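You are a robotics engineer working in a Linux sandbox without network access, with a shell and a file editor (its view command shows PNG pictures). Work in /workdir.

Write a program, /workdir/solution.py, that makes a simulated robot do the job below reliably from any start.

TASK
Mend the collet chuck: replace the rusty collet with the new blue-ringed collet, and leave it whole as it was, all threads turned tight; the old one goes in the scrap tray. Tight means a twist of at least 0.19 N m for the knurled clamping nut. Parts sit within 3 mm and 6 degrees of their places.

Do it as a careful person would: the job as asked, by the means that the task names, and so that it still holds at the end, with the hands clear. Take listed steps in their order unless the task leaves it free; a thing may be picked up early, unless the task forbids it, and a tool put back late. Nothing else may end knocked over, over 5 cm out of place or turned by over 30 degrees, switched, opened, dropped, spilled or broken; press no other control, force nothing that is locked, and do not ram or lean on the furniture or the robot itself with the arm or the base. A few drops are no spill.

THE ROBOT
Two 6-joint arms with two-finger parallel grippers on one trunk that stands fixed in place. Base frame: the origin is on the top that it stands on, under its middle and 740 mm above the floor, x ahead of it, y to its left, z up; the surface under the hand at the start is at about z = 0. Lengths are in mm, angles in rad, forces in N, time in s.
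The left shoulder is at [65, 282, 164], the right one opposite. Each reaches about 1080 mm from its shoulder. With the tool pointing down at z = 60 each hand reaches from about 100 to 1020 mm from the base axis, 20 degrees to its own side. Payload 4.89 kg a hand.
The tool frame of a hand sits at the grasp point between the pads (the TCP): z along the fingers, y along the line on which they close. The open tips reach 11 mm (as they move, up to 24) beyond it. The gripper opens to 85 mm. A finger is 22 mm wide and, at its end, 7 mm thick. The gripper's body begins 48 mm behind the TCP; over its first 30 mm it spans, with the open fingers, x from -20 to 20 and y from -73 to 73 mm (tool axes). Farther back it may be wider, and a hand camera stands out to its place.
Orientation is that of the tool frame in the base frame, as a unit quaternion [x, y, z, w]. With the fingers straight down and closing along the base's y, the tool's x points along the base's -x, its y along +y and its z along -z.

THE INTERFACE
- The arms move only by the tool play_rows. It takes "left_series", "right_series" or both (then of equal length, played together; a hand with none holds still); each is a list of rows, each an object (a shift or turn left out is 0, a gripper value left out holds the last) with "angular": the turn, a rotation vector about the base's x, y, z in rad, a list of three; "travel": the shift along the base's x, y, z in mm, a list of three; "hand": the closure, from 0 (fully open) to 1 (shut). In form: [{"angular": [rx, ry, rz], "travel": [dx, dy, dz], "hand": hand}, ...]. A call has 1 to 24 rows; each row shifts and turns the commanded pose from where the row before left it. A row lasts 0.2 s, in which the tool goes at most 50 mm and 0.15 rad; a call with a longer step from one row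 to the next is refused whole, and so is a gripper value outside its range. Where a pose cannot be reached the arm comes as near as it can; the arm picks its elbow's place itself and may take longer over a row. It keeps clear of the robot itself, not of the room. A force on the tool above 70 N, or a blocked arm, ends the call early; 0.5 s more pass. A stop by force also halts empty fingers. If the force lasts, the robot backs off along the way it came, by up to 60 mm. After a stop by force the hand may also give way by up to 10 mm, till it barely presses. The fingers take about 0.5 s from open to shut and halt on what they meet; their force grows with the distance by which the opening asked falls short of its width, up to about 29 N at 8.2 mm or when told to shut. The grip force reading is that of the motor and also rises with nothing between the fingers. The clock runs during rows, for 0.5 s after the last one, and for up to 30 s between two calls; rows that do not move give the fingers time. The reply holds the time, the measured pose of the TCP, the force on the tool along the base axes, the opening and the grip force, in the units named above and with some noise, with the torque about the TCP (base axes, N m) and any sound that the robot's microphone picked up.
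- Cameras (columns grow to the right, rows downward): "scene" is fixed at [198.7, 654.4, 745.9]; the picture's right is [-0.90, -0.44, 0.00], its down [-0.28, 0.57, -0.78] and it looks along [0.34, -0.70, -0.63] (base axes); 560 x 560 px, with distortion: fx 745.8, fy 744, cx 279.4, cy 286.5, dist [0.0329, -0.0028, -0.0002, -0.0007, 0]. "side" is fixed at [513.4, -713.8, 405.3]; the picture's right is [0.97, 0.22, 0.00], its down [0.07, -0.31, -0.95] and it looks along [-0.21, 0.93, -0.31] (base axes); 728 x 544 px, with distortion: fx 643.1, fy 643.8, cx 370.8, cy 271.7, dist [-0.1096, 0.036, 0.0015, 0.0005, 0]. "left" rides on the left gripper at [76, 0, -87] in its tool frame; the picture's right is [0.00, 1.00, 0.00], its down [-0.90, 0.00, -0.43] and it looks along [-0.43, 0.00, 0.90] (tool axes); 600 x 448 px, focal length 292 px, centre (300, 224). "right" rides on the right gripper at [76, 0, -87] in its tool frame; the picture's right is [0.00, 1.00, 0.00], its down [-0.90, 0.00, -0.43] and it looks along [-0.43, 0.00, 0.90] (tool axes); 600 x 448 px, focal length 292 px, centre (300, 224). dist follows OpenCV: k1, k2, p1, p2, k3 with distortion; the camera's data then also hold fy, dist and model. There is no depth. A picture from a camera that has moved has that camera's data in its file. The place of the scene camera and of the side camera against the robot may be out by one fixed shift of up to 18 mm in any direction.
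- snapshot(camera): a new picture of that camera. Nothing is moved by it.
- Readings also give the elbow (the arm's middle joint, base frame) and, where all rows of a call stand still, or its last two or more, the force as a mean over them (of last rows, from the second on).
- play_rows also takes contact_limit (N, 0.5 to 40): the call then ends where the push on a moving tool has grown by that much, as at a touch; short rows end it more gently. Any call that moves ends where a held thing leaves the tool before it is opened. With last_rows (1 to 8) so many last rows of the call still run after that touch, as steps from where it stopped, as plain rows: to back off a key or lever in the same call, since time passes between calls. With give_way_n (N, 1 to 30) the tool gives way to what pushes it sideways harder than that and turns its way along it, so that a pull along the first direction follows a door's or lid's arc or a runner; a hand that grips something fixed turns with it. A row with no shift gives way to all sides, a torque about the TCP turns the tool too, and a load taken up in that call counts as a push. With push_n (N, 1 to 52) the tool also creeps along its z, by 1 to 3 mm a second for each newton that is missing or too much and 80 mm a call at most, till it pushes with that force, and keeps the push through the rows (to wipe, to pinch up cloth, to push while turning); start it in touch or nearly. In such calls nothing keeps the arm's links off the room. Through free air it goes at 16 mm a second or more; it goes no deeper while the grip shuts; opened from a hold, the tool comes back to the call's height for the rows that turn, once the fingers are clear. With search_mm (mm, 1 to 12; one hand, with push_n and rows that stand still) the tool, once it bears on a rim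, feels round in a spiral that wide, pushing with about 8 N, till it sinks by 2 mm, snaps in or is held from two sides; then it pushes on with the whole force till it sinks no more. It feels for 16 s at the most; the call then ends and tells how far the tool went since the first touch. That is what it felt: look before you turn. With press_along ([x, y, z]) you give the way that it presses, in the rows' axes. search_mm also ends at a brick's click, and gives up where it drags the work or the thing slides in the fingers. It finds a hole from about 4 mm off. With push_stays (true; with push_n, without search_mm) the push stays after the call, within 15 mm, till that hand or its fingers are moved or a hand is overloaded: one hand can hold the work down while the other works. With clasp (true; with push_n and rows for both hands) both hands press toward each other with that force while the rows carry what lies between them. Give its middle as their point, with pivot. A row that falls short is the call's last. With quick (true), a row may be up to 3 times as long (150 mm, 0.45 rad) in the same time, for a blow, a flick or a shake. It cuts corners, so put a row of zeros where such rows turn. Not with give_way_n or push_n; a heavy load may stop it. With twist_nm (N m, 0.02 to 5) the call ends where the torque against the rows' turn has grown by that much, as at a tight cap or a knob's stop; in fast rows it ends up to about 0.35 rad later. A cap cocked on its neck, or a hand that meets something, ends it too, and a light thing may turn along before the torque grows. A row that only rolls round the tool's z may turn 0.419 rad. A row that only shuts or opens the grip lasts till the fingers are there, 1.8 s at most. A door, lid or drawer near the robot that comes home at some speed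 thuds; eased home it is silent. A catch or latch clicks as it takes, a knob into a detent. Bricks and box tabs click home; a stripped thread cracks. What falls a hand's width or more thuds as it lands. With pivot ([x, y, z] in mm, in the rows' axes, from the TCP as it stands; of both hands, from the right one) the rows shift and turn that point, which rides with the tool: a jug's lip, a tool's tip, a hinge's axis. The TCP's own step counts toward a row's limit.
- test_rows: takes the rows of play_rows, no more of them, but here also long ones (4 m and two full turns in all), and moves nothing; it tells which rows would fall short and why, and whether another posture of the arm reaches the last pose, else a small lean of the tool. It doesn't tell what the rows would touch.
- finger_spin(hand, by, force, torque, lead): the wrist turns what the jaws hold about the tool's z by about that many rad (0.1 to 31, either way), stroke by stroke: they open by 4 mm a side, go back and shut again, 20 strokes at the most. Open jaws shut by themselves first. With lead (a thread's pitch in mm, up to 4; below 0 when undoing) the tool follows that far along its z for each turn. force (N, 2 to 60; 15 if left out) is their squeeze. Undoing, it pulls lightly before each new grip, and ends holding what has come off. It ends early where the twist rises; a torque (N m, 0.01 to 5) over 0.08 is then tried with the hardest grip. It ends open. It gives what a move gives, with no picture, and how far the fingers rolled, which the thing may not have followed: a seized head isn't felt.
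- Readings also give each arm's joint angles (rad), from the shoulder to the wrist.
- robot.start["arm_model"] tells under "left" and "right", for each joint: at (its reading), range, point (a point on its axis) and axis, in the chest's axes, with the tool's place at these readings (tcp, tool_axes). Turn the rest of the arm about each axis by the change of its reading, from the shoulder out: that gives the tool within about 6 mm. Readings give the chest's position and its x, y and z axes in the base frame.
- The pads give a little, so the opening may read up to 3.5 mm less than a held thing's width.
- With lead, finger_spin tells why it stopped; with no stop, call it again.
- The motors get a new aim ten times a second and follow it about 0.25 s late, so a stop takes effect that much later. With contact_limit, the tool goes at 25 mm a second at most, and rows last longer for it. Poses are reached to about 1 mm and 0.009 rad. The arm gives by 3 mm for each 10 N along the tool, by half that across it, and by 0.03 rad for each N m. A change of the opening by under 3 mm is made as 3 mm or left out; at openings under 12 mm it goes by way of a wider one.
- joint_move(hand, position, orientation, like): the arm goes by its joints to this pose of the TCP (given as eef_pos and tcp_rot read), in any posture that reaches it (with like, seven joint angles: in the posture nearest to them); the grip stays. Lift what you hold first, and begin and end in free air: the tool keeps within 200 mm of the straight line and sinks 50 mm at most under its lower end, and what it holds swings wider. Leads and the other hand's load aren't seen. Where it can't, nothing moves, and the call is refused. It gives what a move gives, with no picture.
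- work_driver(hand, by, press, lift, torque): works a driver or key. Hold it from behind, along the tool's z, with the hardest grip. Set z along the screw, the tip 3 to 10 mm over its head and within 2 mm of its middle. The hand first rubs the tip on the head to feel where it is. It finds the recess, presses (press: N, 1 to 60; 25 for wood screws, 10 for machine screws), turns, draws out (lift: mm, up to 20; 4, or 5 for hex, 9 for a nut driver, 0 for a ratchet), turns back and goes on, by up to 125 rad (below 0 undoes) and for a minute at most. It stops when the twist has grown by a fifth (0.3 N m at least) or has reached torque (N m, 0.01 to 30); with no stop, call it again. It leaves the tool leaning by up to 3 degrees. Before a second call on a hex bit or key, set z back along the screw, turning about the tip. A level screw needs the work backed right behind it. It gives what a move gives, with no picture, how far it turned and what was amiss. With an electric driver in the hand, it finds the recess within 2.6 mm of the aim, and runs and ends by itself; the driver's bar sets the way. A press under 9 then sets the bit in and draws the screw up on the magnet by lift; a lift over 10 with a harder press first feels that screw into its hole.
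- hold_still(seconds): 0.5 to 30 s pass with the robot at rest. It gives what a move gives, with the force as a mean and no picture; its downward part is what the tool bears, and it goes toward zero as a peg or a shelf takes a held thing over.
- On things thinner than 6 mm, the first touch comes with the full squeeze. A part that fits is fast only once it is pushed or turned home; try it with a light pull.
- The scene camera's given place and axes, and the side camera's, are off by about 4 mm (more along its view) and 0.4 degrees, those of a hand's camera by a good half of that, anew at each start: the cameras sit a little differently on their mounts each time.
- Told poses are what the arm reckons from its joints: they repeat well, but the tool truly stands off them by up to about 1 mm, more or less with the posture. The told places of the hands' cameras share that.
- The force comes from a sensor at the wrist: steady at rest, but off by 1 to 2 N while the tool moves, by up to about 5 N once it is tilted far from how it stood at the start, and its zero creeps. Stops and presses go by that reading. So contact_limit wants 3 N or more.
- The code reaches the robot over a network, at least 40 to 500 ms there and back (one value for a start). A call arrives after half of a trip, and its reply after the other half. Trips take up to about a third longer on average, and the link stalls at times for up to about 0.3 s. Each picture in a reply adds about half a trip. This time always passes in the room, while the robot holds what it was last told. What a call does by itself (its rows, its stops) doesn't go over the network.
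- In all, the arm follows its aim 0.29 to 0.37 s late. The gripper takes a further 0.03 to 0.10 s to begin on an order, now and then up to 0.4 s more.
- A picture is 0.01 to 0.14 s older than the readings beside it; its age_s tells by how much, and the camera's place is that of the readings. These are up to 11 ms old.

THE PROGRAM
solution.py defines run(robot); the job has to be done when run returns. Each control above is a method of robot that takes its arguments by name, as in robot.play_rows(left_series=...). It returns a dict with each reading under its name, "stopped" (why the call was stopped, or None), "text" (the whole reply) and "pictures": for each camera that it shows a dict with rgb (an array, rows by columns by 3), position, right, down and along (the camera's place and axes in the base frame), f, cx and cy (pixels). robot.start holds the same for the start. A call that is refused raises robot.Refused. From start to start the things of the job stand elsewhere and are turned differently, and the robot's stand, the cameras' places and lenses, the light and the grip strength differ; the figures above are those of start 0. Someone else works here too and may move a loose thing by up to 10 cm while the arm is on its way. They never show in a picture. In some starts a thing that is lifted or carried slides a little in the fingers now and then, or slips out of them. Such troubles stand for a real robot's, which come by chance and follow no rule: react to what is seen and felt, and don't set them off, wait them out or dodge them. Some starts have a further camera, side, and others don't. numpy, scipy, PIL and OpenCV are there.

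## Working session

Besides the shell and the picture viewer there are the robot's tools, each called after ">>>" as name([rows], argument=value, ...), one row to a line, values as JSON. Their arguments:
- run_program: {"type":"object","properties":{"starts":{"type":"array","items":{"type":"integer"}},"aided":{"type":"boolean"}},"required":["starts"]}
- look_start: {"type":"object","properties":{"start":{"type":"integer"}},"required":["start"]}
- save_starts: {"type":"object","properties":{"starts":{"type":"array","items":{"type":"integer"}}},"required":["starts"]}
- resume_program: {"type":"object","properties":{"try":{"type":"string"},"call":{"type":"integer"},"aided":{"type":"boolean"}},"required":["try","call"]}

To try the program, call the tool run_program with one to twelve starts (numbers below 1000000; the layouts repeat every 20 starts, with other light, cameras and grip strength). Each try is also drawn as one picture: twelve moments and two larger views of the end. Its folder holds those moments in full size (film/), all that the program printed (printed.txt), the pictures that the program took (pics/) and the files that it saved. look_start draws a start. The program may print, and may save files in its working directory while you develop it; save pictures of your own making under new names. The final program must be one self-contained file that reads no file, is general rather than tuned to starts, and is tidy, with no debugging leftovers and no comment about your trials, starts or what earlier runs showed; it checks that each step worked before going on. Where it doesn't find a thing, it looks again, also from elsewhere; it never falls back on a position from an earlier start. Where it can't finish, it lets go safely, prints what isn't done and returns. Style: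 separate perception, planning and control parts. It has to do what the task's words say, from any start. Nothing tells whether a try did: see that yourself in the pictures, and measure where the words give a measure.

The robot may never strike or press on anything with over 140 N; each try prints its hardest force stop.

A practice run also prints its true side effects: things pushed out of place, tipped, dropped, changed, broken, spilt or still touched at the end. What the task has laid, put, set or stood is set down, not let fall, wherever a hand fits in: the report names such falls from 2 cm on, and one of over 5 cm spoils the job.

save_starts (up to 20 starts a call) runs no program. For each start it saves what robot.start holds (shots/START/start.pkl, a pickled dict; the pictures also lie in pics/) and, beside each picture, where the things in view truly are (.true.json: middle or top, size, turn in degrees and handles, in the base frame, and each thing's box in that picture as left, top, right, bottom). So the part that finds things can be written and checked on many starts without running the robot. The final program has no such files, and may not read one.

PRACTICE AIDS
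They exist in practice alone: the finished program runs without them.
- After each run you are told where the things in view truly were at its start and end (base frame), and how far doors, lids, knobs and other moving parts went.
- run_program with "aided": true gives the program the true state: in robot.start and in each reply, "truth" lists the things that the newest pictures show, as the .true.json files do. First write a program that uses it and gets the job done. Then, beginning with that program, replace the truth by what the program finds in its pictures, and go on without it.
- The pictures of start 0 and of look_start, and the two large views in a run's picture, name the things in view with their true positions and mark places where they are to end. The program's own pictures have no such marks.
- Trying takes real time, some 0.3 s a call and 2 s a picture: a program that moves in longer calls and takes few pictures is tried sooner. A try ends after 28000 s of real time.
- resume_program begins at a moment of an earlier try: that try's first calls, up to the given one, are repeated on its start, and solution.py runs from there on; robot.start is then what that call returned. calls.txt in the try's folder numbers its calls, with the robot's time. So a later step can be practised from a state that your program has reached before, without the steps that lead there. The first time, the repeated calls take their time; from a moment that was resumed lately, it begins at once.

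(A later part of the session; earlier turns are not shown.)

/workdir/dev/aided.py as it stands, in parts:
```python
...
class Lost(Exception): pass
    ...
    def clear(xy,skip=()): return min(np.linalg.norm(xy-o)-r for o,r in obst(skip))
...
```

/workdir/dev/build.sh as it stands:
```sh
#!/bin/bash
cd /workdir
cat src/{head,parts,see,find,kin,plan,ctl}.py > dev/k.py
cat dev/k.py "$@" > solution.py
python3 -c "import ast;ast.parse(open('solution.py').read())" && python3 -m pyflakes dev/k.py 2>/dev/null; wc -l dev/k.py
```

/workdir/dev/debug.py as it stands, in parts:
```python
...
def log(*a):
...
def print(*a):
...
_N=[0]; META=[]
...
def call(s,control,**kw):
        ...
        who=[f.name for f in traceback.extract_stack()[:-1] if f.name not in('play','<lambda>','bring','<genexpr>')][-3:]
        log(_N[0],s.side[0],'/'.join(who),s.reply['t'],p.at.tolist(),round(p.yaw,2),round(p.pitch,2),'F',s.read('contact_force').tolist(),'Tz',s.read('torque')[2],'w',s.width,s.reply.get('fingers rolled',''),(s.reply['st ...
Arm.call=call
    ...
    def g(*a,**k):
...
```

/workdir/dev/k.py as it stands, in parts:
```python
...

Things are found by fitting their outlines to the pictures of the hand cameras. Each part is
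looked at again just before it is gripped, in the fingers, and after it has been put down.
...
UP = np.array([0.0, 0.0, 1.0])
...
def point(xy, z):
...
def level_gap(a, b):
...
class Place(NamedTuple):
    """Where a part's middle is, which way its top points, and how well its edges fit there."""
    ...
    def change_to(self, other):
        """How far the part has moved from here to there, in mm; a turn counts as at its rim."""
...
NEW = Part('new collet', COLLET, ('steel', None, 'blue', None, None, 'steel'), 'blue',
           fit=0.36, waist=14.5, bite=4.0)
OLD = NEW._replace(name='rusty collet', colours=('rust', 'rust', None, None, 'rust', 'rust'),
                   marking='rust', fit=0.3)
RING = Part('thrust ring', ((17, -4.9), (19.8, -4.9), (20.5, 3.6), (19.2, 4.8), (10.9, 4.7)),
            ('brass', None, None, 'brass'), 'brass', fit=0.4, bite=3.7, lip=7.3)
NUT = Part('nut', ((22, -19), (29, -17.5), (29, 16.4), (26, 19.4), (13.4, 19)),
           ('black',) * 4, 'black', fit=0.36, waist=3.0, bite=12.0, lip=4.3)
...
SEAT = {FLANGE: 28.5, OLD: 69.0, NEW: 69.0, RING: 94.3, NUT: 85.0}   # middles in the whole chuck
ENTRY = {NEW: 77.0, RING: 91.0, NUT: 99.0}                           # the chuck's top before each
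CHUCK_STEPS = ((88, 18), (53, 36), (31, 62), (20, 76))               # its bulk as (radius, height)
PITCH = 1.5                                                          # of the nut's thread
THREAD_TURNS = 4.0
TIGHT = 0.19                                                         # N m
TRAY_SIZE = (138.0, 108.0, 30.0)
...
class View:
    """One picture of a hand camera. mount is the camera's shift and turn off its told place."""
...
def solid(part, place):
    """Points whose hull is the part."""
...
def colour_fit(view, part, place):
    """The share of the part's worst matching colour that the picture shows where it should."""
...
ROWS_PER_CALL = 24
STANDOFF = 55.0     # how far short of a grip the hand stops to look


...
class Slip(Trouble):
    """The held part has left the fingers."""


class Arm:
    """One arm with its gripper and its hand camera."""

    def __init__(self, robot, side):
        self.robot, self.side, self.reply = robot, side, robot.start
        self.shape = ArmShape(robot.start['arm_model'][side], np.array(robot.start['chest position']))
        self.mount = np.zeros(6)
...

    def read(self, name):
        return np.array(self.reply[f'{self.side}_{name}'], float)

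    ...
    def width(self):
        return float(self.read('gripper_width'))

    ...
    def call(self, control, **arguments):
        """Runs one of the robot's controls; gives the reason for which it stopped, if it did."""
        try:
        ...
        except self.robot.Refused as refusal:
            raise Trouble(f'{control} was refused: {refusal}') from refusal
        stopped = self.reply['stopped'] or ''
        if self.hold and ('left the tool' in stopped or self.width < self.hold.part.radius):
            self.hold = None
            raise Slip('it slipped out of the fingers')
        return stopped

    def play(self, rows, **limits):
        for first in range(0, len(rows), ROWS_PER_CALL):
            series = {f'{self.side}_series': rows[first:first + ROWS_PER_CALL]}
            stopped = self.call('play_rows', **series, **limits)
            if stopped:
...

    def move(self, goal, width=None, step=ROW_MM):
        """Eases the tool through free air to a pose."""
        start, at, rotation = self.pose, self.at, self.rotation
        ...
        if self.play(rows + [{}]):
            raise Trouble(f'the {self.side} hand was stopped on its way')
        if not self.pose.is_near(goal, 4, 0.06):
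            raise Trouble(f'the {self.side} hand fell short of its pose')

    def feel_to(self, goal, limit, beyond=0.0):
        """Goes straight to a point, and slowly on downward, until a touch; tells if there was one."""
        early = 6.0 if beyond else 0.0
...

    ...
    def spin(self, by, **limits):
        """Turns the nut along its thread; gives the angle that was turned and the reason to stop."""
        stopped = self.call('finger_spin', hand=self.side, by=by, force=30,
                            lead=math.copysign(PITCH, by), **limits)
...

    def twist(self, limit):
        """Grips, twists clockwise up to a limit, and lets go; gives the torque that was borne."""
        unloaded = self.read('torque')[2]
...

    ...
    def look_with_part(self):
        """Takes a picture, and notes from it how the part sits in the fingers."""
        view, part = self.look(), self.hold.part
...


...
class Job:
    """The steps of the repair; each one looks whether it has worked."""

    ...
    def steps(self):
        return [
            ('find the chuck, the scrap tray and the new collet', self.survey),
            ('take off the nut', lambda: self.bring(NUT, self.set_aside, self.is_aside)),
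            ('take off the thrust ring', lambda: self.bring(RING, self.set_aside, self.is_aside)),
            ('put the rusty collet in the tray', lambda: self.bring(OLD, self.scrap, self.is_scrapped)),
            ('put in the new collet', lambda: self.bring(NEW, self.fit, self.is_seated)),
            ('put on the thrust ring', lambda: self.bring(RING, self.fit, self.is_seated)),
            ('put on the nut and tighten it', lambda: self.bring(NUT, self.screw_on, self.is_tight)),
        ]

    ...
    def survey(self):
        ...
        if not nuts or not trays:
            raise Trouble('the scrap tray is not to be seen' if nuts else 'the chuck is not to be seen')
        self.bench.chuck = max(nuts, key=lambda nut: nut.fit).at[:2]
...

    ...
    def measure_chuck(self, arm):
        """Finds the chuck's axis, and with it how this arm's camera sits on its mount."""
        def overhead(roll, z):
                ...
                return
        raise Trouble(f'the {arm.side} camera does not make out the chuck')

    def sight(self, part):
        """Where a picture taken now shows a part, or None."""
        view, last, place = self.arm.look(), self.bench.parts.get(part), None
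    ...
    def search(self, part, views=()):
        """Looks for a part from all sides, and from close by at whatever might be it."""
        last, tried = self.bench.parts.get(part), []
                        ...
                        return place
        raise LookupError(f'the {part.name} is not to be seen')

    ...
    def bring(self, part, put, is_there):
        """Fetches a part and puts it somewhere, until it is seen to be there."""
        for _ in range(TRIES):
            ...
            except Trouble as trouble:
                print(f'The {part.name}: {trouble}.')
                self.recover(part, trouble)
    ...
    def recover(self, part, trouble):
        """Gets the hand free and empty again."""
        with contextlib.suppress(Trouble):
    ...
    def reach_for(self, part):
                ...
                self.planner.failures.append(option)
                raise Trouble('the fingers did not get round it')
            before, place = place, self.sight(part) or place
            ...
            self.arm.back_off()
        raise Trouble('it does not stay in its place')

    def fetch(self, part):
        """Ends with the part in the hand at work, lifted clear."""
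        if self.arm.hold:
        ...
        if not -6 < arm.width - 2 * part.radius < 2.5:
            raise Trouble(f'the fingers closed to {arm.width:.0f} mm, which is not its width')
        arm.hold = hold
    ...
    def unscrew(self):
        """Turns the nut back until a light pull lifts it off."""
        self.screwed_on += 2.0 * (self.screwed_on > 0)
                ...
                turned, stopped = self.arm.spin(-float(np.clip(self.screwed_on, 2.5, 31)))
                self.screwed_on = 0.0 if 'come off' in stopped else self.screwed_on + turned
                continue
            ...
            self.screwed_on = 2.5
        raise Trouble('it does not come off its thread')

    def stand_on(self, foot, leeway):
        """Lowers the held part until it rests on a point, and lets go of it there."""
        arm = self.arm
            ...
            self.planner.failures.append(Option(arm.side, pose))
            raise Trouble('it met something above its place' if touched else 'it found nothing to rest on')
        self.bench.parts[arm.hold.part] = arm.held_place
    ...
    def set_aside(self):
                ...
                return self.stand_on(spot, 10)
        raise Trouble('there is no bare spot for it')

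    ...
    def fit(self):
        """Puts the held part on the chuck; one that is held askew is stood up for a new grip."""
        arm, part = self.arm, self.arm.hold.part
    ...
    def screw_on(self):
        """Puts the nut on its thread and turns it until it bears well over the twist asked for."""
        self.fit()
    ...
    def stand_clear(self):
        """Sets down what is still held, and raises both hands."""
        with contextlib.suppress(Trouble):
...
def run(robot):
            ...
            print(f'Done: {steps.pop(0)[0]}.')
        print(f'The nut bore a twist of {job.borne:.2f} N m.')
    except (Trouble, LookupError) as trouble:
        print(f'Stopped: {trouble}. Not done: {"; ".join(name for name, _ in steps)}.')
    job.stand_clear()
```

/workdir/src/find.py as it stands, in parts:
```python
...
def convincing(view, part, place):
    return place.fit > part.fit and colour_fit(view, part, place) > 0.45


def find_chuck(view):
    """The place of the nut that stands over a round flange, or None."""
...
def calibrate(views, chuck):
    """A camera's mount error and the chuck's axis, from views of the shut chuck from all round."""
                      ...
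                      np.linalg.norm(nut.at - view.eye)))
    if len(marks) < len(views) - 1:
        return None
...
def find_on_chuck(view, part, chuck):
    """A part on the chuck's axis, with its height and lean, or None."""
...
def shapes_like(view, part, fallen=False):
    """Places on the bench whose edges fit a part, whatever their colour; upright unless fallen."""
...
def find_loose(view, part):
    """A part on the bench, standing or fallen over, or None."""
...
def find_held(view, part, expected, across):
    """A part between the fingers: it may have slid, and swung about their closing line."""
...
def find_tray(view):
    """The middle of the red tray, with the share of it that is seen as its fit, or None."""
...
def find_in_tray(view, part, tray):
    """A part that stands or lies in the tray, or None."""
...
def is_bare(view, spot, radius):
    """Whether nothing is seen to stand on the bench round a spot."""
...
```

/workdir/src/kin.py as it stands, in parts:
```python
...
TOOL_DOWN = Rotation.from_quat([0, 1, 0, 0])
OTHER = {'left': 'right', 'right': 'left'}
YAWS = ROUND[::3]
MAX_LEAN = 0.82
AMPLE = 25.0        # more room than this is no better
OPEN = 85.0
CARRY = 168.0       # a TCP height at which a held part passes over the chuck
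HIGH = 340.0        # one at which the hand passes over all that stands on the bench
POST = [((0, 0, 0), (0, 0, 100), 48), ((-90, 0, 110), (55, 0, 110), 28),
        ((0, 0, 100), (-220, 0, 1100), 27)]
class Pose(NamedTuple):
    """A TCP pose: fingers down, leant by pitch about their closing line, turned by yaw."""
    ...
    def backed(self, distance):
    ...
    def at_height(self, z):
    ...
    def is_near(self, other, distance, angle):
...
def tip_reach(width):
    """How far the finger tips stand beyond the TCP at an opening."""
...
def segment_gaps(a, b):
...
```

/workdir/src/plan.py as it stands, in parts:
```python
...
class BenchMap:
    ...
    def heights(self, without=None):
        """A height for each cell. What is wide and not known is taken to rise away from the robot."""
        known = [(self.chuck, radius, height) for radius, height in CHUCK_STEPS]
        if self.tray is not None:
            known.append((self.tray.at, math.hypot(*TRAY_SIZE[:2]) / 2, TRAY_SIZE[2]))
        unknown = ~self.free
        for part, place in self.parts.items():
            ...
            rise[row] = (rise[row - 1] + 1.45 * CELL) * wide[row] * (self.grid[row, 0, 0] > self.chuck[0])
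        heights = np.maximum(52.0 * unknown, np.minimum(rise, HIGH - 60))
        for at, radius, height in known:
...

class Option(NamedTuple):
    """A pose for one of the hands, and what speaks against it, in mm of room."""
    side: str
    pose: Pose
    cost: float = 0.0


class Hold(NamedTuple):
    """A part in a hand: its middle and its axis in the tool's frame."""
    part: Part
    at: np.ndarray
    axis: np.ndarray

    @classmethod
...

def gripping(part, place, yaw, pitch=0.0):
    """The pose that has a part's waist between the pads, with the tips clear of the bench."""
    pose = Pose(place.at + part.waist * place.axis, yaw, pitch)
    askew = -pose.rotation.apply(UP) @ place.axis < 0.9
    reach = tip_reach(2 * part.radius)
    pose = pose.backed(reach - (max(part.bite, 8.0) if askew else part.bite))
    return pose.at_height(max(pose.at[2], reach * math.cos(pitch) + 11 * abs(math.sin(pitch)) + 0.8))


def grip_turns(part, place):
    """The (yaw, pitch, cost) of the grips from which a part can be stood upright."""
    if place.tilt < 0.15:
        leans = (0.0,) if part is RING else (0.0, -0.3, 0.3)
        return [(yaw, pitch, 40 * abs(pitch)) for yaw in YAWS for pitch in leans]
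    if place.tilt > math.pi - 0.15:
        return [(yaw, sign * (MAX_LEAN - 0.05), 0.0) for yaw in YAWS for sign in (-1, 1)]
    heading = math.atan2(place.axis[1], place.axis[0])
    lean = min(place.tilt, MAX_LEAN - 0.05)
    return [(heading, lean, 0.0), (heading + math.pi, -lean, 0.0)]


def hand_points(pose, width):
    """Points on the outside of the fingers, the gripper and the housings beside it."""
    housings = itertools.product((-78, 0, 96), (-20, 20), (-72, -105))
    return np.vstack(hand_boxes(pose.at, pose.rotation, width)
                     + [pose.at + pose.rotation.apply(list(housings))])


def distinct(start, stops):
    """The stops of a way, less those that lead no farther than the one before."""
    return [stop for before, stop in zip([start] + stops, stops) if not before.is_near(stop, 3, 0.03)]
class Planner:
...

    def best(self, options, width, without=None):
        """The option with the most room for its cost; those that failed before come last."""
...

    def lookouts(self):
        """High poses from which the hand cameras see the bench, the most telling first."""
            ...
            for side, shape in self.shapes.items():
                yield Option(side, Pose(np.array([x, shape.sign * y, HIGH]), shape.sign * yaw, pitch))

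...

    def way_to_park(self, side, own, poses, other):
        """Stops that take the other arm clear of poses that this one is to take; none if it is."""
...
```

```bash
cd /workdir && python3 - <<'E'
f=open('src/find.py').read()
f=f.replace('''    return place.fit > part.fit and colour_fit(view, part, place) > 0.45
''','''    """Whether edges and colours say that the part is there; clear edges need less of the colour."""
    needed = 0.2 if place.fit > part.fit + 0.12 else 0.45
    return place.fit > part.fit and colour_fit(view, part, place) > needed
''')
open('src/find.py','w').write(f)

p=open('src/plan.py').read()
a=p.index('class Option'); b=p.index('class Hold')
p=p[:a]+'''class Option(NamedTuple):
    """A pose for a hand, what speaks against it in mm of room, and where the hand waits before it."""
    pose: Pose
    cost: float = 0.0
    short: np.ndarray = np.zeros(3)
    side: str = ''

    @property
    def stop(self):
        return self.pose._replace(at=self.pose.at + self.short)


'''+p[b:]
a=p.index('def gripping'); b=p.index('def hand_points')
p=p[:a]+'''def gripping(part, place, yaw, pitch=0.0):
    """The option that has a part's waist between the pads, with the tips clear of the bench."""
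    pose = Pose(place.at + part.waist * place.axis, yaw, pitch)
    fingers = pose.rotation.apply(UP)
    reach = tip_reach(2 * part.radius)
    pose = pose.backed(reach - (part.bite if -fingers @ place.axis > 0.9 else max(part.bite, 8.0)))
    lowest = reach * math.cos(pitch) + 11 * abs(math.sin(pitch)) + 0.8
    return Option(pose.at_height(max(pose.at[2], lowest)), 40 * abs(pitch), -STANDOFF * fingers)


def grips(part, place):
    """The grips from which a part can be stood upright."""
    lean = MAX_LEAN - 0.05
    if place.tilt < 0.15:
        turns = itertools.product(YAWS, (0.0,) if part is RING else (0.0, -0.3, 0.3))
    elif place.tilt > math.pi - 0.15:
        turns = itertools.product(YAWS, (-lean, lean))
    else:
        heading, lean = math.atan2(place.axis[1], place.axis[0]), min(place.tilt, lean)
        turns = (heading, lean), (heading + math.pi, -lean)
    return [gripping(part, place, yaw, pitch) for yaw, pitch in turns]


def viewpoints(xy, z, yaws=YAWS):
    """Poses at one height from which a hand's camera has a point well in view."""
    return [Option(Pose(point(xy, z) + past * np.array([math.cos(yaw), math.sin(yaw), 0]), yaw),
                   abs(past) / 10) for yaw in yaws for past in (0, -60, 100)]


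'''+p[b:]
a=p.index('    def best(self'); b=p.index('    def lookouts')
p=p[:a]+'''    def routes(self, side, start, end):
        """The direct way, then one that turns the hand over the chuck, where both arms have room."""
        yield self.route(start, end)
        shape, hub = self.shapes[side], point(self.bench.chuck, CARRY)
        first, second = (Pose(hub, shape.heading(hub) + shape.roll(pose), pose.pitch) for pose in (start, end))
        yield self.route(start, first) + self.route(first, second) + self.route(second, end)

    def best(self, options, width, without=None):
        """The option with the most room for its cost, or None; what failed before comes last."""
        gap = self.bench.gap_finder(without)
        rated = []
        for option in options:
            shape, pose = self.shapes[option.side], option.pose
            cost = option.cost + 30 * max(0.0, abs(shape.roll(pose)) - 2.4)
            for old in self.failures:
                if old.side == option.side and level_gap(old.pose.at, pose.at) < 40:
                    cost += 30 if pose.is_near(old.pose, 40, 0.2) else 5
            way = [pose, option.stop.at_height(max(CARRY, pose.at[2]))]
            room = min(AMPLE, gap(hand_points(pose, width)).min() + 8, *map(shape.room, way))
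            if room > -AMPLE:
                rated.append((room, cost, way, option))
        best_score, best = -math.inf, None
        for room, cost, way, option in sorted(rated, key=lambda r: r[1] - r[0]):
            if room - cost <= best_score:
                break
            score = min(room, self.room_by_park(option.side, way).max()) - cost
            if score > best_score:
                best_score, best = score, option
        return best

'''+p[b:]
p=p.replace("yield Option(side, Pose(np.array([x, shape.sign * y, HIGH]), shape.sign * yaw, pitch))","yield Option(Pose(np.array([x, shape.sign * y, HIGH]), shape.sign * yaw, pitch), side=side)")
a=p.index('    def way_to_park')
p=p[:a]+'''    def parks_clear_of(self, side, way, other):
        """Where the other arm may wait while this one goes a way; nowhere if it is clear already."""
        waiting = self.shapes[OTHER[side]].links(other)
        now = min((segment_gaps(links, waiting).min() for links in map(self.shapes[side].links, way)
                   if links and waiting), default=-math.inf)
        if now > AMPLE:
            return []
        parks, gaps = self.parks[OTHER[side]], self.room_by_park(side, way)
        scores = np.minimum(gaps, 90) - [0.01 * np.linalg.norm(park.at - other.at) for park in parks]
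        return [parks[i] for i in np.argsort(-scores)[:6] if gaps[i] > now + 5]


'''
open('src/plan.py','w').write(p)
k=open('src/kin.py').read()
k=k.replace("CARRY = 168.0","STANDOFF = 55.0     # how far short of a grip the hand stops to look\nCARRY = 168.0")
open('src/kin.py','w').write(k)
E
cat > src/ctl.py <<'E'
# ======================================================================
# Control: one arm
# ======================================================================

ROW_MM = 30.0
ROW_RAD = 0.135
ROWS_PER_CALL = 24


class Trouble(Exception):
    """Something has not worked, and may be tried again."""


class Slip(Trouble):
    """The held part has left the fingers."""


class Unfinished(Exception):
    """The job can't go on."""


class Arm:
    """One arm with its gripper and its hand camera."""

    def __init__(self, robot, side):
        self.robot, self.side, self.reply = robot, side, robot.start
        self.shape = ArmShape(robot.start['arm_model'][side], np.array(robot.start['chest position']))
        self.mount = np.zeros(6)
        self.chuck = None       # the chuck's axis as this arm reckons it
        self.hold = None

    def read(self, name):
        return np.array(self.reply[f'{self.side}_{name}'], float)

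    @property
    def at(self):
        return self.read('eef_pos')

    @property
    def rotation(self):
        return Rotation.from_quat(self.read('tcp_rot'))

    @property
    def pose(self):
        yaw, pitch, _ = (self.rotation * TOOL_DOWN.inv()).as_euler('ZYX')
        return Pose(self.at, yaw, pitch)

    @property
    def width(self):
        return float(self.read('gripper_width'))

    @property
    def held_place(self):
        return self.hold.place(self.at, self.rotation)

    def call(self, control, **arguments):
        """Runs one of the robot's controls; gives the reason for which it stopped, if it did."""
        try:
            self.reply = getattr(self.robot, control)(**arguments)
        except self.robot.Refused as refusal:
            raise Trouble(f'{control} was refused: {refusal}') from refusal
        stopped = self.reply['stopped'] or ''
        if self.hold and ('left the tool' in stopped or self.width < self.hold.part.radius):
            self.hold = None
            raise Slip('it slipped out of the fingers')
        return stopped

    def play(self, rows, **limits):
        for first in range(0, len(rows), ROWS_PER_CALL):
            series = {f'{self.side}_series': rows[first:first + ROWS_PER_CALL]}
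            stopped = self.call('play_rows', **series, **limits)
            if stopped:
                return stopped
        return ''

    def rows_through(self, poses):
        frames = [(self.at, self.rotation)] + [(pose.at, pose.rotation) for pose in poses]
        return [{'travel': (at1 - at0).tolist(), 'angular': (turn1 * turn0.inv()).as_rotvec().tolist()}
                for (at0, turn0), (at1, turn1) in zip(frames, frames[1:])]

    def can_follow(self, way):
        """Whether the robot finds a whole way in reach and clear of itself."""
        poses = way[::-math.ceil(len(way) / ROWS_PER_CALL)][::-1]
        try:
            reply = self.robot.test_rows(**{f'{self.side}_series': self.rows_through(poses)})
        except self.robot.Refused:
            return False
        return 'fall short' not in reply['text']

    def move(self, goal, width=None, step=ROW_MM):
        """Eases the tool through free air to a pose."""
        start = self.pose
        count = math.ceil(1.5 * max(np.linalg.norm(goal.at - start.at) / step,
                                    self.shape.sweep(start, goal) / ROW_RAD, 1))
        rows = self.rows_through([self.shape.between(start, goal, share * share * (3 - 2 * share))
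                                  for share in np.arange(1, count + 1) / count])
        if width is not None and not self.hold:
            rows[0]['hand'] = 1 - width / OPEN
        if self.play(rows + [{}]):
            raise Trouble(f'the {self.side} hand was stopped on its way')
        if not self.pose.is_near(goal, 4, 0.06):
            raise Trouble(f'the {self.side} hand fell short of its pose')

    def feel_to(self, goal, limit, beyond=0.0):
        """Goes straight to a point, and slowly on downward, until a touch; tells if there was one."""
        early = 6.0 if beyond else 0.0
        rows = []
        for travel, step in ((goal + early * UP - self.at, 5.0), (-(early + beyond) * UP, 1.5)):
            count = math.ceil(np.linalg.norm(travel) / step)
            rows += [{'travel': (travel / count).tolist()} for _ in range(count)]
        return bool(self.play(rows, contact_limit=limit))

    def close_in(self, option):
        """Takes the open fingers from where they wait to a grip."""
        self.move(option._replace(short=0.65 * option.short).stop)
        if self.feel_to(option.pose.at, 6) or not self.pose.is_near(option.pose, 3, 0.06):
            raise Trouble('the fingers did not get round it')

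    def grip(self, width):
        self.play([{'hand': 1 - width / OPEN}])

    def back_off(self):
        self.move(self.pose.backed(STANDOFF), step=15)

    def let_go(self):
        part, self.hold = self.hold.part, None
        self.grip(part.opening)
        self.back_off()

    def spin(self, by, **limits):
        """Turns the nut along its thread; gives the angle that was turned and the reason to stop."""
        stopped = self.call('finger_spin', hand=self.side, by=by, force=30,
                            lead=math.copysign(PITCH, by), **limits)
        return float(self.reply.get('fingers rolled', 0)), stopped

    def twist(self, limit):
        """Grips, twists clockwise up to a limit, and lets go; gives the torque that was borne."""
        unloaded = self.read('torque')[2]
        self.grip(0)
        borne = 0.0
        for _ in range(8):
            self.play([{'angular': [0, 0, -0.012]}, {}, {}])
            borne = max(borne, self.read('torque')[2] - unloaded)
            if borne > limit:
                break
        self.grip(OPEN)
        return borne

    def look(self):
        in_the_way = hand_boxes(self.at, self.rotation, self.width)
        if self.hold:
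            in_the_way.append(solid(self.hold.part, self.held_place))
        return View(self.robot.snapshot(camera=self.side)['pictures'][self.side], self.mount, in_the_way)

    def look_with_part(self):
        """Takes a picture, and notes from it how the part sits in the fingers."""
        view, part = self.look(), self.hold.part
        place = find_held(view, part, self.held_place, self.rotation.apply([0, 1, 0]))
        if place:
            self.hold = Hold.of(part, place, self.at, self.rotation)
        return view


# ======================================================================
# Control: the job
# ======================================================================

TRIES = 7
WHOLE_THREAD = 2 * math.pi * THREAD_TURNS


class Job:
    """The steps of the repair; each one looks whether it has worked."""

    def __init__(self, robot):
        self.arms = {side: Arm(robot, side) for side in OTHER}
        self.arm = self.arms['left']        # the one at work
        self.bench = BenchMap()
        self.planner = Planner({side: arm.shape for side, arm in self.arms.items()}, self.bench)
        self.screwed_on = WHOLE_THREAD      # how far the nut is on its thread, in rad
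        self.borne = 0.0                    # the twist that it was last tried with

    def steps(self):
        return [
            ('find the chuck, the scrap tray and the new collet', self.survey),
            ('take off the nut', lambda: self.bring(NUT, self.set_aside, self.is_aside)),
            ('take off the thrust ring', lambda: self.bring(RING, self.set_aside, self.is_aside)),
            ('put the rusty collet in the tray', lambda: self.bring(OLD, self.scrap, self.is_scrapped)),
            ('put in the new collet', lambda: self.bring(NEW, self.fit, self.is_seated)),
            ('put on the thrust ring', lambda: self.bring(RING, self.fit, self.is_seated)),
            ('put on the nut and tighten it', lambda: self.bring(NUT, self.screw_on, self.is_tight)),
        ]

    # Going about

    def travel(self, option, width=None, make_room=True):
        """Takes a hand to an option's stop, the other arm out of its way; tells if there was a way."""
        arm, other = self.arms[option.side], self.arms[OTHER[option.side]]
        for stops in self.planner.routes(arm.side, arm.pose, option.stop):
            way = arm.shape.along([arm.pose, *stops, option.pose])
            for park in self.planner.parks_clear_of(arm.side, way, other.pose) if make_room else ():
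                if self.travel(Option(park, side=other.side), make_room=False):
                    break
            if arm.can_follow(way):
                for stop in stops:
                    arm.move(stop, width)
                return True
        return False

    def rate(self, options, width, part=None, side=None):
        """The best option with its hand; the hand at work, little turned, is favoured."""
        handed = []
        for option in options:
            for hand in [side or option.side] if side or option.side else self.arms:
                arm = self.arms[hand]
                roll = arm.shape.roll(option.pose)
                cost = 0.7 * (abs(roll) + abs(roll - arm.shape.roll(arm.pose))) + 2 * (arm is not self.arm)
                handed.append(option._replace(side=hand, cost=option.cost + cost))
        return self.planner.best(handed, width, part)

    def go(self, options, width, part=None, side=None):
        """Goes to the best option that a hand can get to, and gives it."""
        for _ in range(min(2 * len(options), 2 * TRIES)):
            option = self.rate(options, width, part, side)
            if option is None:
                break
            self.arm = self.arms[option.side]
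            if self.travel(option, width):
                return option
            self.planner.failures.append(option)
        raise Trouble('no hand can get there')

    def carry_over(self, foot, height):
        """Brings the held part, upright, to a height over a point; gives the view from there."""
        hold = self.arm.hold
        self.go([Option(hold.standing_on(foot, yaw), short=height * UP) for yaw in (self.arm.pose.yaw, *YAWS)],
                hold.part.opening, hold.part, self.arm.side)
        return self.arm.look_with_part()

    # Finding things

    def survey(self):
        for arm in self.arms.values():
            arm.move(arm.pose.at_height(max(HIGH, arm.at[2])), OPEN)
        views, nuts, trays = [], [], []
        for view in self.views_from([lookout] for lookout in self.planner.lookouts()):
            views.append(view)
            nuts += filter(None, [find_chuck(view)])
            trays += filter(None, [find_tray(view)])
            if len(views) >= 4 and nuts and any(tray.fit > 0.6 for tray in trays):
                break
        if not nuts or not trays:
            raise Unfinished(f'the {"scrap tray" if nuts else "chuck"} is not to be seen')
        self.bench.chuck = max(nuts, key=lambda nut: nut.fit).at[:2]
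        self.bench.tray = max(trays, key=lambda tray: tray.fit)
        spinner = self.planner.spinner()
        for side in (OTHER[spinner], spinner):
            self.measure_chuck(self.arms[side])
        for part in (OLD, RING, NUT):
            self.bench.parts[part] = Place(point(self.bench.chuck, SEAT[part]))
        self.search(NEW, views)

    def views_from(self, choices, side=None):
        """A picture for each choice of poses that a hand can get to; the bench is mapped from them."""
        for options in choices:
            try:
                self.go(options, OPEN, side=side)
            except Trouble:
                continue
            view = self.arm.look()
            self.bench.add(view)
            yield view

    def measure_chuck(self, arm):
        """Finds the chuck's axis, and with it how this arm's camera sits on its mount."""
        chuck = self.bench.chuck
        for turn in (2.0, 1.5, 2.4):
            choices = [[Option(Pose(point(chuck, z), arm.shape.heading(chuck) + roll + more), 20 * abs(more))
                        for more in (0, -0.3, 0.3, -0.6, 0.6)]
                       for roll, z in ((0, 190), (turn, 135), (0, 122), (-turn, 135))]
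            found = calibrate(list(self.views_from(choices, arm.side)), chuck)
            if found:
                arm.mount, arm.chuck = found
                self.bench.chuck = arm.chuck
                return
        raise Unfinished(f'the {arm.side} camera does not make out the chuck')

    def sight(self, part):
        """Where a picture taken now shows a part, or None."""
        view, last, place = self.arm.look(), self.bench.parts[part], None
        if level_gap(last.at, self.bench.chuck) < 45:
            place = find_on_chuck(view, part, self.arm.chuck)
        elif level_gap(last.at, self.bench.tray.at) < 90:
            tray = find_tray(view)
            if tray and tray.fit > 0.5:
                self.bench.tray = tray
                place = find_in_tray(view, part, tray)
        place = place or find_loose(view, part)
        if place:
            self.bench.parts[part] = place
        return place

    def search(self, part, views=()):
        """Looks for a part from all sides, and from close by at whatever might be it."""
        last, tried = self.bench.parts.get(part), []
        for yaws in np.split(YAWS, 4) if last else ():
            with contextlib.suppress(Trouble):
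                self.go(viewpoints(last.at, CARRY, yaws), OPEN)
                if self.sight(part):
                    return self.bench.parts[part]
        lookouts = self.views_from([lookout] for lookout in self.planner.lookouts())
        for view in itertools.chain(views, lookouts):
            guesses = [guess for guess in shapes_like(view, part, fallen=bool(last))
                       if all(level_gap(guess.at, other) > 25 for other in tried)]
            for guess in sorted(guesses, key=lambda g: -g.fit - colour_fit(view, part, g))[:2]:
                tried.append(guess.at)
                for close in self.views_from([viewpoints(guess.at, 130)]):
                    place = find_loose(close, part)
                    if place:
                        self.bench.parts[part] = place
                        return place
        raise Unfinished(f'the {part.name} is not to be seen')

    def locate(self, part):
        return self.sight(part) or self.search(part)

    # Moving a part

    def bring(self, part, put, is_there):
        """Fetches a part and puts it somewhere, until it is seen to be there."""
        self.planner.failures.clear()
        for _ in range(TRIES):
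            try:
                if not self.arm.hold:
                    self.fetch(part)
                put()
            except Trouble as trouble:
                print(f'The {part.name}: {trouble}.')
                self.recover(part, trouble)
            if not self.arm.hold and is_there(part, self.locate(part)):
                return
        raise Unfinished(f'the {part.name} is not in its place after {TRIES} tries')

    def recover(self, part, trouble):
        """Gets the hand free and empty again."""
        if isinstance(trouble, Slip):
            self.bench.parts[part] = Place(point(self.arm.at, part.half))
        try:
            if not self.arm.hold:
                self.arm.grip(part.opening)
            if self.arm.at[2] < CARRY - 20:
                self.arm.back_off()
            if self.arm.hold:
                self.set_aside()
        except Slip as slip:
            self.recover(part, slip)
        except Trouble as further:
            print(f'The {part.name}: {further}.')

    def hand_for(self, part):
        """The hand that has to take a part, or None if either may."""
        if part is NUT and self.screwed_on:
            return self.planner.spinner()
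        if part is OLD:
            option = self.rate(grips(part, Place(self.bench.tray.at + part.half * UP)), part.opening, part)
            return option and option.side
        return None

    def reach_for(self, part):
        """Brings open fingers round a part, following it if it is moved meanwhile; gives its place."""
        place = self.bench.parts[part]
        for _ in range(2 * TRIES):
            option = self.go(grips(part, place), part.opening, part, self.hand_for(part))
            before, place = place, self.locate(part)
            if before.change_to(place) > 4 or not self.arm.pose.is_near(option.stop, 4, 0.06):
                continue
            self.planner.failures.append(option)
            self.arm.close_in(gripping(part, place, option.pose.yaw, option.pose.pitch))
            self.planner.failures.pop()
            before, place = place, self.sight(part) or place
            if before.change_to(place) < 4:
                return place
            self.arm.back_off()
        raise Trouble('it does not stay in its place')

    def fetch(self, part):
        """Ends with the part in the hand at work, lifted clear."""
        place = self.reach_for(part)
        arm = self.arm
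        hold = Hold.of(part, place, arm.at, arm.rotation).centred()
        if part is NUT and not self.is_aside(part, place):
            self.unscrew()
        else:
            arm.grip(0)
        if not -6 < arm.width - 2 * part.radius < 2.5:
            raise Trouble(f'the fingers closed to {arm.width:.0f} mm, which is not its width')
        arm.hold = hold
        arm.move(arm.pose.at_height(CARRY), step=15)

    def unscrew(self):
        """Turns the nut back until a light pull lifts it off."""
        left = self.screwed_on and self.screwed_on + 2.0
        for _ in range(3 * TRIES):
            if left > 0.5:
                turned, stopped = self.arm.spin(-float(np.clip(left, 2.5, 31)))
                left = 0.0 if 'come off' in stopped else left + turned
                self.screwed_on = max(left, 0.0)
                continue
            start = self.arm.pose
            self.arm.grip(0)
            if not self.arm.play([{'travel': [0, 0, 1.5]}] * 5, contact_limit=10):
                self.screwed_on = 0.0
                return
            self.arm.grip(NUT.opening)
            self.arm.move(start)
            left = 2.5
        raise Trouble('it does not come off its thread')

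    def stand_on(self, foot, leeway):
        """Lowers the held part until it rests on a point, and lets go of it there."""
        arm = self.arm
        pose = arm.hold.standing_on(foot, arm.pose.yaw)
        arm.move(pose.at_height(arm.at[2]))
        touched = arm.feel_to(pose.at, 4, beyond=leeway + 3)
        if not touched or arm.at[2] - pose.at[2] > leeway:
            self.planner.failures.append(Option(pose, side=arm.side))
            raise Trouble('it met something above its place' if touched else 'it found nothing to rest on')
        self.bench.parts[arm.hold.part] = arm.held_place
        arm.let_go()

    def set_aside(self):
        part = self.arm.hold.part
        for spot in self.planner.free_spots(self.arm.side, part):
            if is_bare(self.carry_over(spot, 80), spot, part.radius + 20):
                return self.stand_on(spot, 10)
        raise Trouble('there is no bare spot for it')

    def scrap(self):
        for _ in range(TRIES):
            before = self.bench.tray
            tray = find_tray(self.carry_over(before.at, 60))
            self.bench.tray = tray or find_tray(self.carry_over(before.at, 250)) or before
            if tray and tray.fit > 0.5 and before.change_to(tray) < 8:
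                return self.stand_on(tray.at, 10)
        raise Trouble('the scrap tray is not to be seen')

    def fit(self):
        """Puts the held part on the chuck; one that is held askew is stood up for a new grip."""
        arm, part = self.arm, self.arm.hold.part
        foot = point(arm.chuck, REST[part] - part.half)
        if abs(arm.hold.swing) < 0.2:
            self.carry_over(foot, ENTRY[part] + 12 - foot[2])
        if abs(arm.hold.swing) > 0.12:
            self.set_aside()
        else:
            self.stand_on(foot, 4.5)

    def screw_on(self):
        """Puts the nut on its thread and turns it until it bears well over the twist asked for."""
        self.borne = 0.0
        self.fit()
        if self.is_aside(NUT, self.locate(NUT)):
            return
        arm = self.arms[self.planner.spinner()]
        loose, home = (Place(point(arm.chuck, z)) for z in (REST[NUT], SEAT[NUT]))
        option = self.go([gripping(NUT, loose, yaw) for yaw in YAWS], OPEN, NUT, arm.side)
        arm.close_in(option)
        while self.screwed_on < 2 * WHOLE_THREAD and self.borne < 1.3 * TIGHT:
            turned, stopped = arm.spin(31, torque=2.4 * TIGHT)
            self.screwed_on += max(turned, 2.0)
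            if stopped:
                arm.move(gripping(NUT, home, option.pose.yaw).pose, OPEN)
                self.borne = arm.twist(1.7 * TIGHT)
        arm.back_off()

    # Checks

    def is_aside(self, part, place):
        return level_gap(place.at, self.bench.chuck) > part.radius

    def is_scrapped(self, part, place):
        return level_gap(place.at, self.bench.tray.at) < TRAY_SIZE[1] / 2 + part.radius / 2

    def is_seated(self, part, place):
        return (level_gap(place.at, self.arm.chuck) < 2.5 and abs(place.at[2] - SEAT[part]) < 2.5
                and place.tilt < 0.1)

    def is_tight(self, part, place):
        return (self.is_seated(part, place) and self.screwed_on > 0.8 * WHOLE_THREAD
                and self.borne >= 1.3 * TIGHT)

    def stand_clear(self):
        """Sets down what is still held, and raises both hands."""
        with contextlib.suppress(Trouble):
            if self.arm.hold:
                self.set_aside()
        for arm in self.arms.values():
            with contextlib.suppress(Trouble):
                if arm.hold:
                    arm.feel_to(point(arm.at, 10), 4)
                    arm.let_go()
                arm.move(arm.pose.at_height(max(HIGH, arm.at[2])), OPEN)


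def run(robot):
    job = Job(robot)
    steps = job.steps()
    try:
        while steps:
            name, step = steps[0]
            step()
            print(f'Done: {name}.')
            del steps[0]
        print(f'The nut bore a twist of {job.borne:.2f} N m.')
    except (Trouble, Unfinished) as trouble:
        print(f'Stopped: {trouble}. Not done: {"; ".join(name for name, _ in steps)}.')
    job.stand_clear()
E
python3 - <<'E'
p=open('/workdir/src/plan.py').read()
p=p.replace('''        yield self.route(start, end)
        shape, hub''','''        yield self.route(start, end)
        if self.bench.chuck is None:
            return
        shape, hub''')
p=p.replace('''        known = [(self.chuck, radius, height) for radius, height in CHUCK_STEPS]
        if self.tray is not None:
            known.append((self.tray.at, math.hypot(*TRAY_SIZE[:2]) / 2, TRAY_SIZE[2]))
''','''        if self.chuck is None:
            return np.full(self.free.shape, TALLEST)
        known = [(self.chuck, radius, height) for radius, height in CHUCK_STEPS]
        known.append((self.tray.at, math.hypot(*TRAY_SIZE[:2]) / 2, TRAY_SIZE[2]))
''').replace("np.minimum(rise, HIGH - 60)","np.minimum(rise, TALLEST)")
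open('/workdir/src/plan.py','w').write(p)
k=open('/workdir/src/kin.py').read()
k=k.replace("POST = [","TALLEST = 280.0     # the height that nothing on the bench is taken to exceed\nPOST = [")
open('/workdir/src/kin.py','w').write(k)
f=open('/workdir/src/find.py').read()
f=f.replace("    if len(marks) < len(views) - 1:","    if len(marks) < 3:")
open('/workdir/src/find.py','w').write(f)
d=open('/workdir/dev/debug.py').read()
d+='''
_cf=Arm.can_follow
def can_follow(s,way):
    _N[0]+=1; r=_cf(s,way)
    if not r: log(_N[0],'  CANNOT',s.side,way[-1].at.round(),round(way[-1].yaw,2),round(way[-1].pitch,2),len(way))
    return r
Arm.can_follow=can_follow
'''
open('/workdir/dev/debug.py','w').write(d)
E
dev/build.sh dev/debug.py
```

```text
1383 dev/k.py
```

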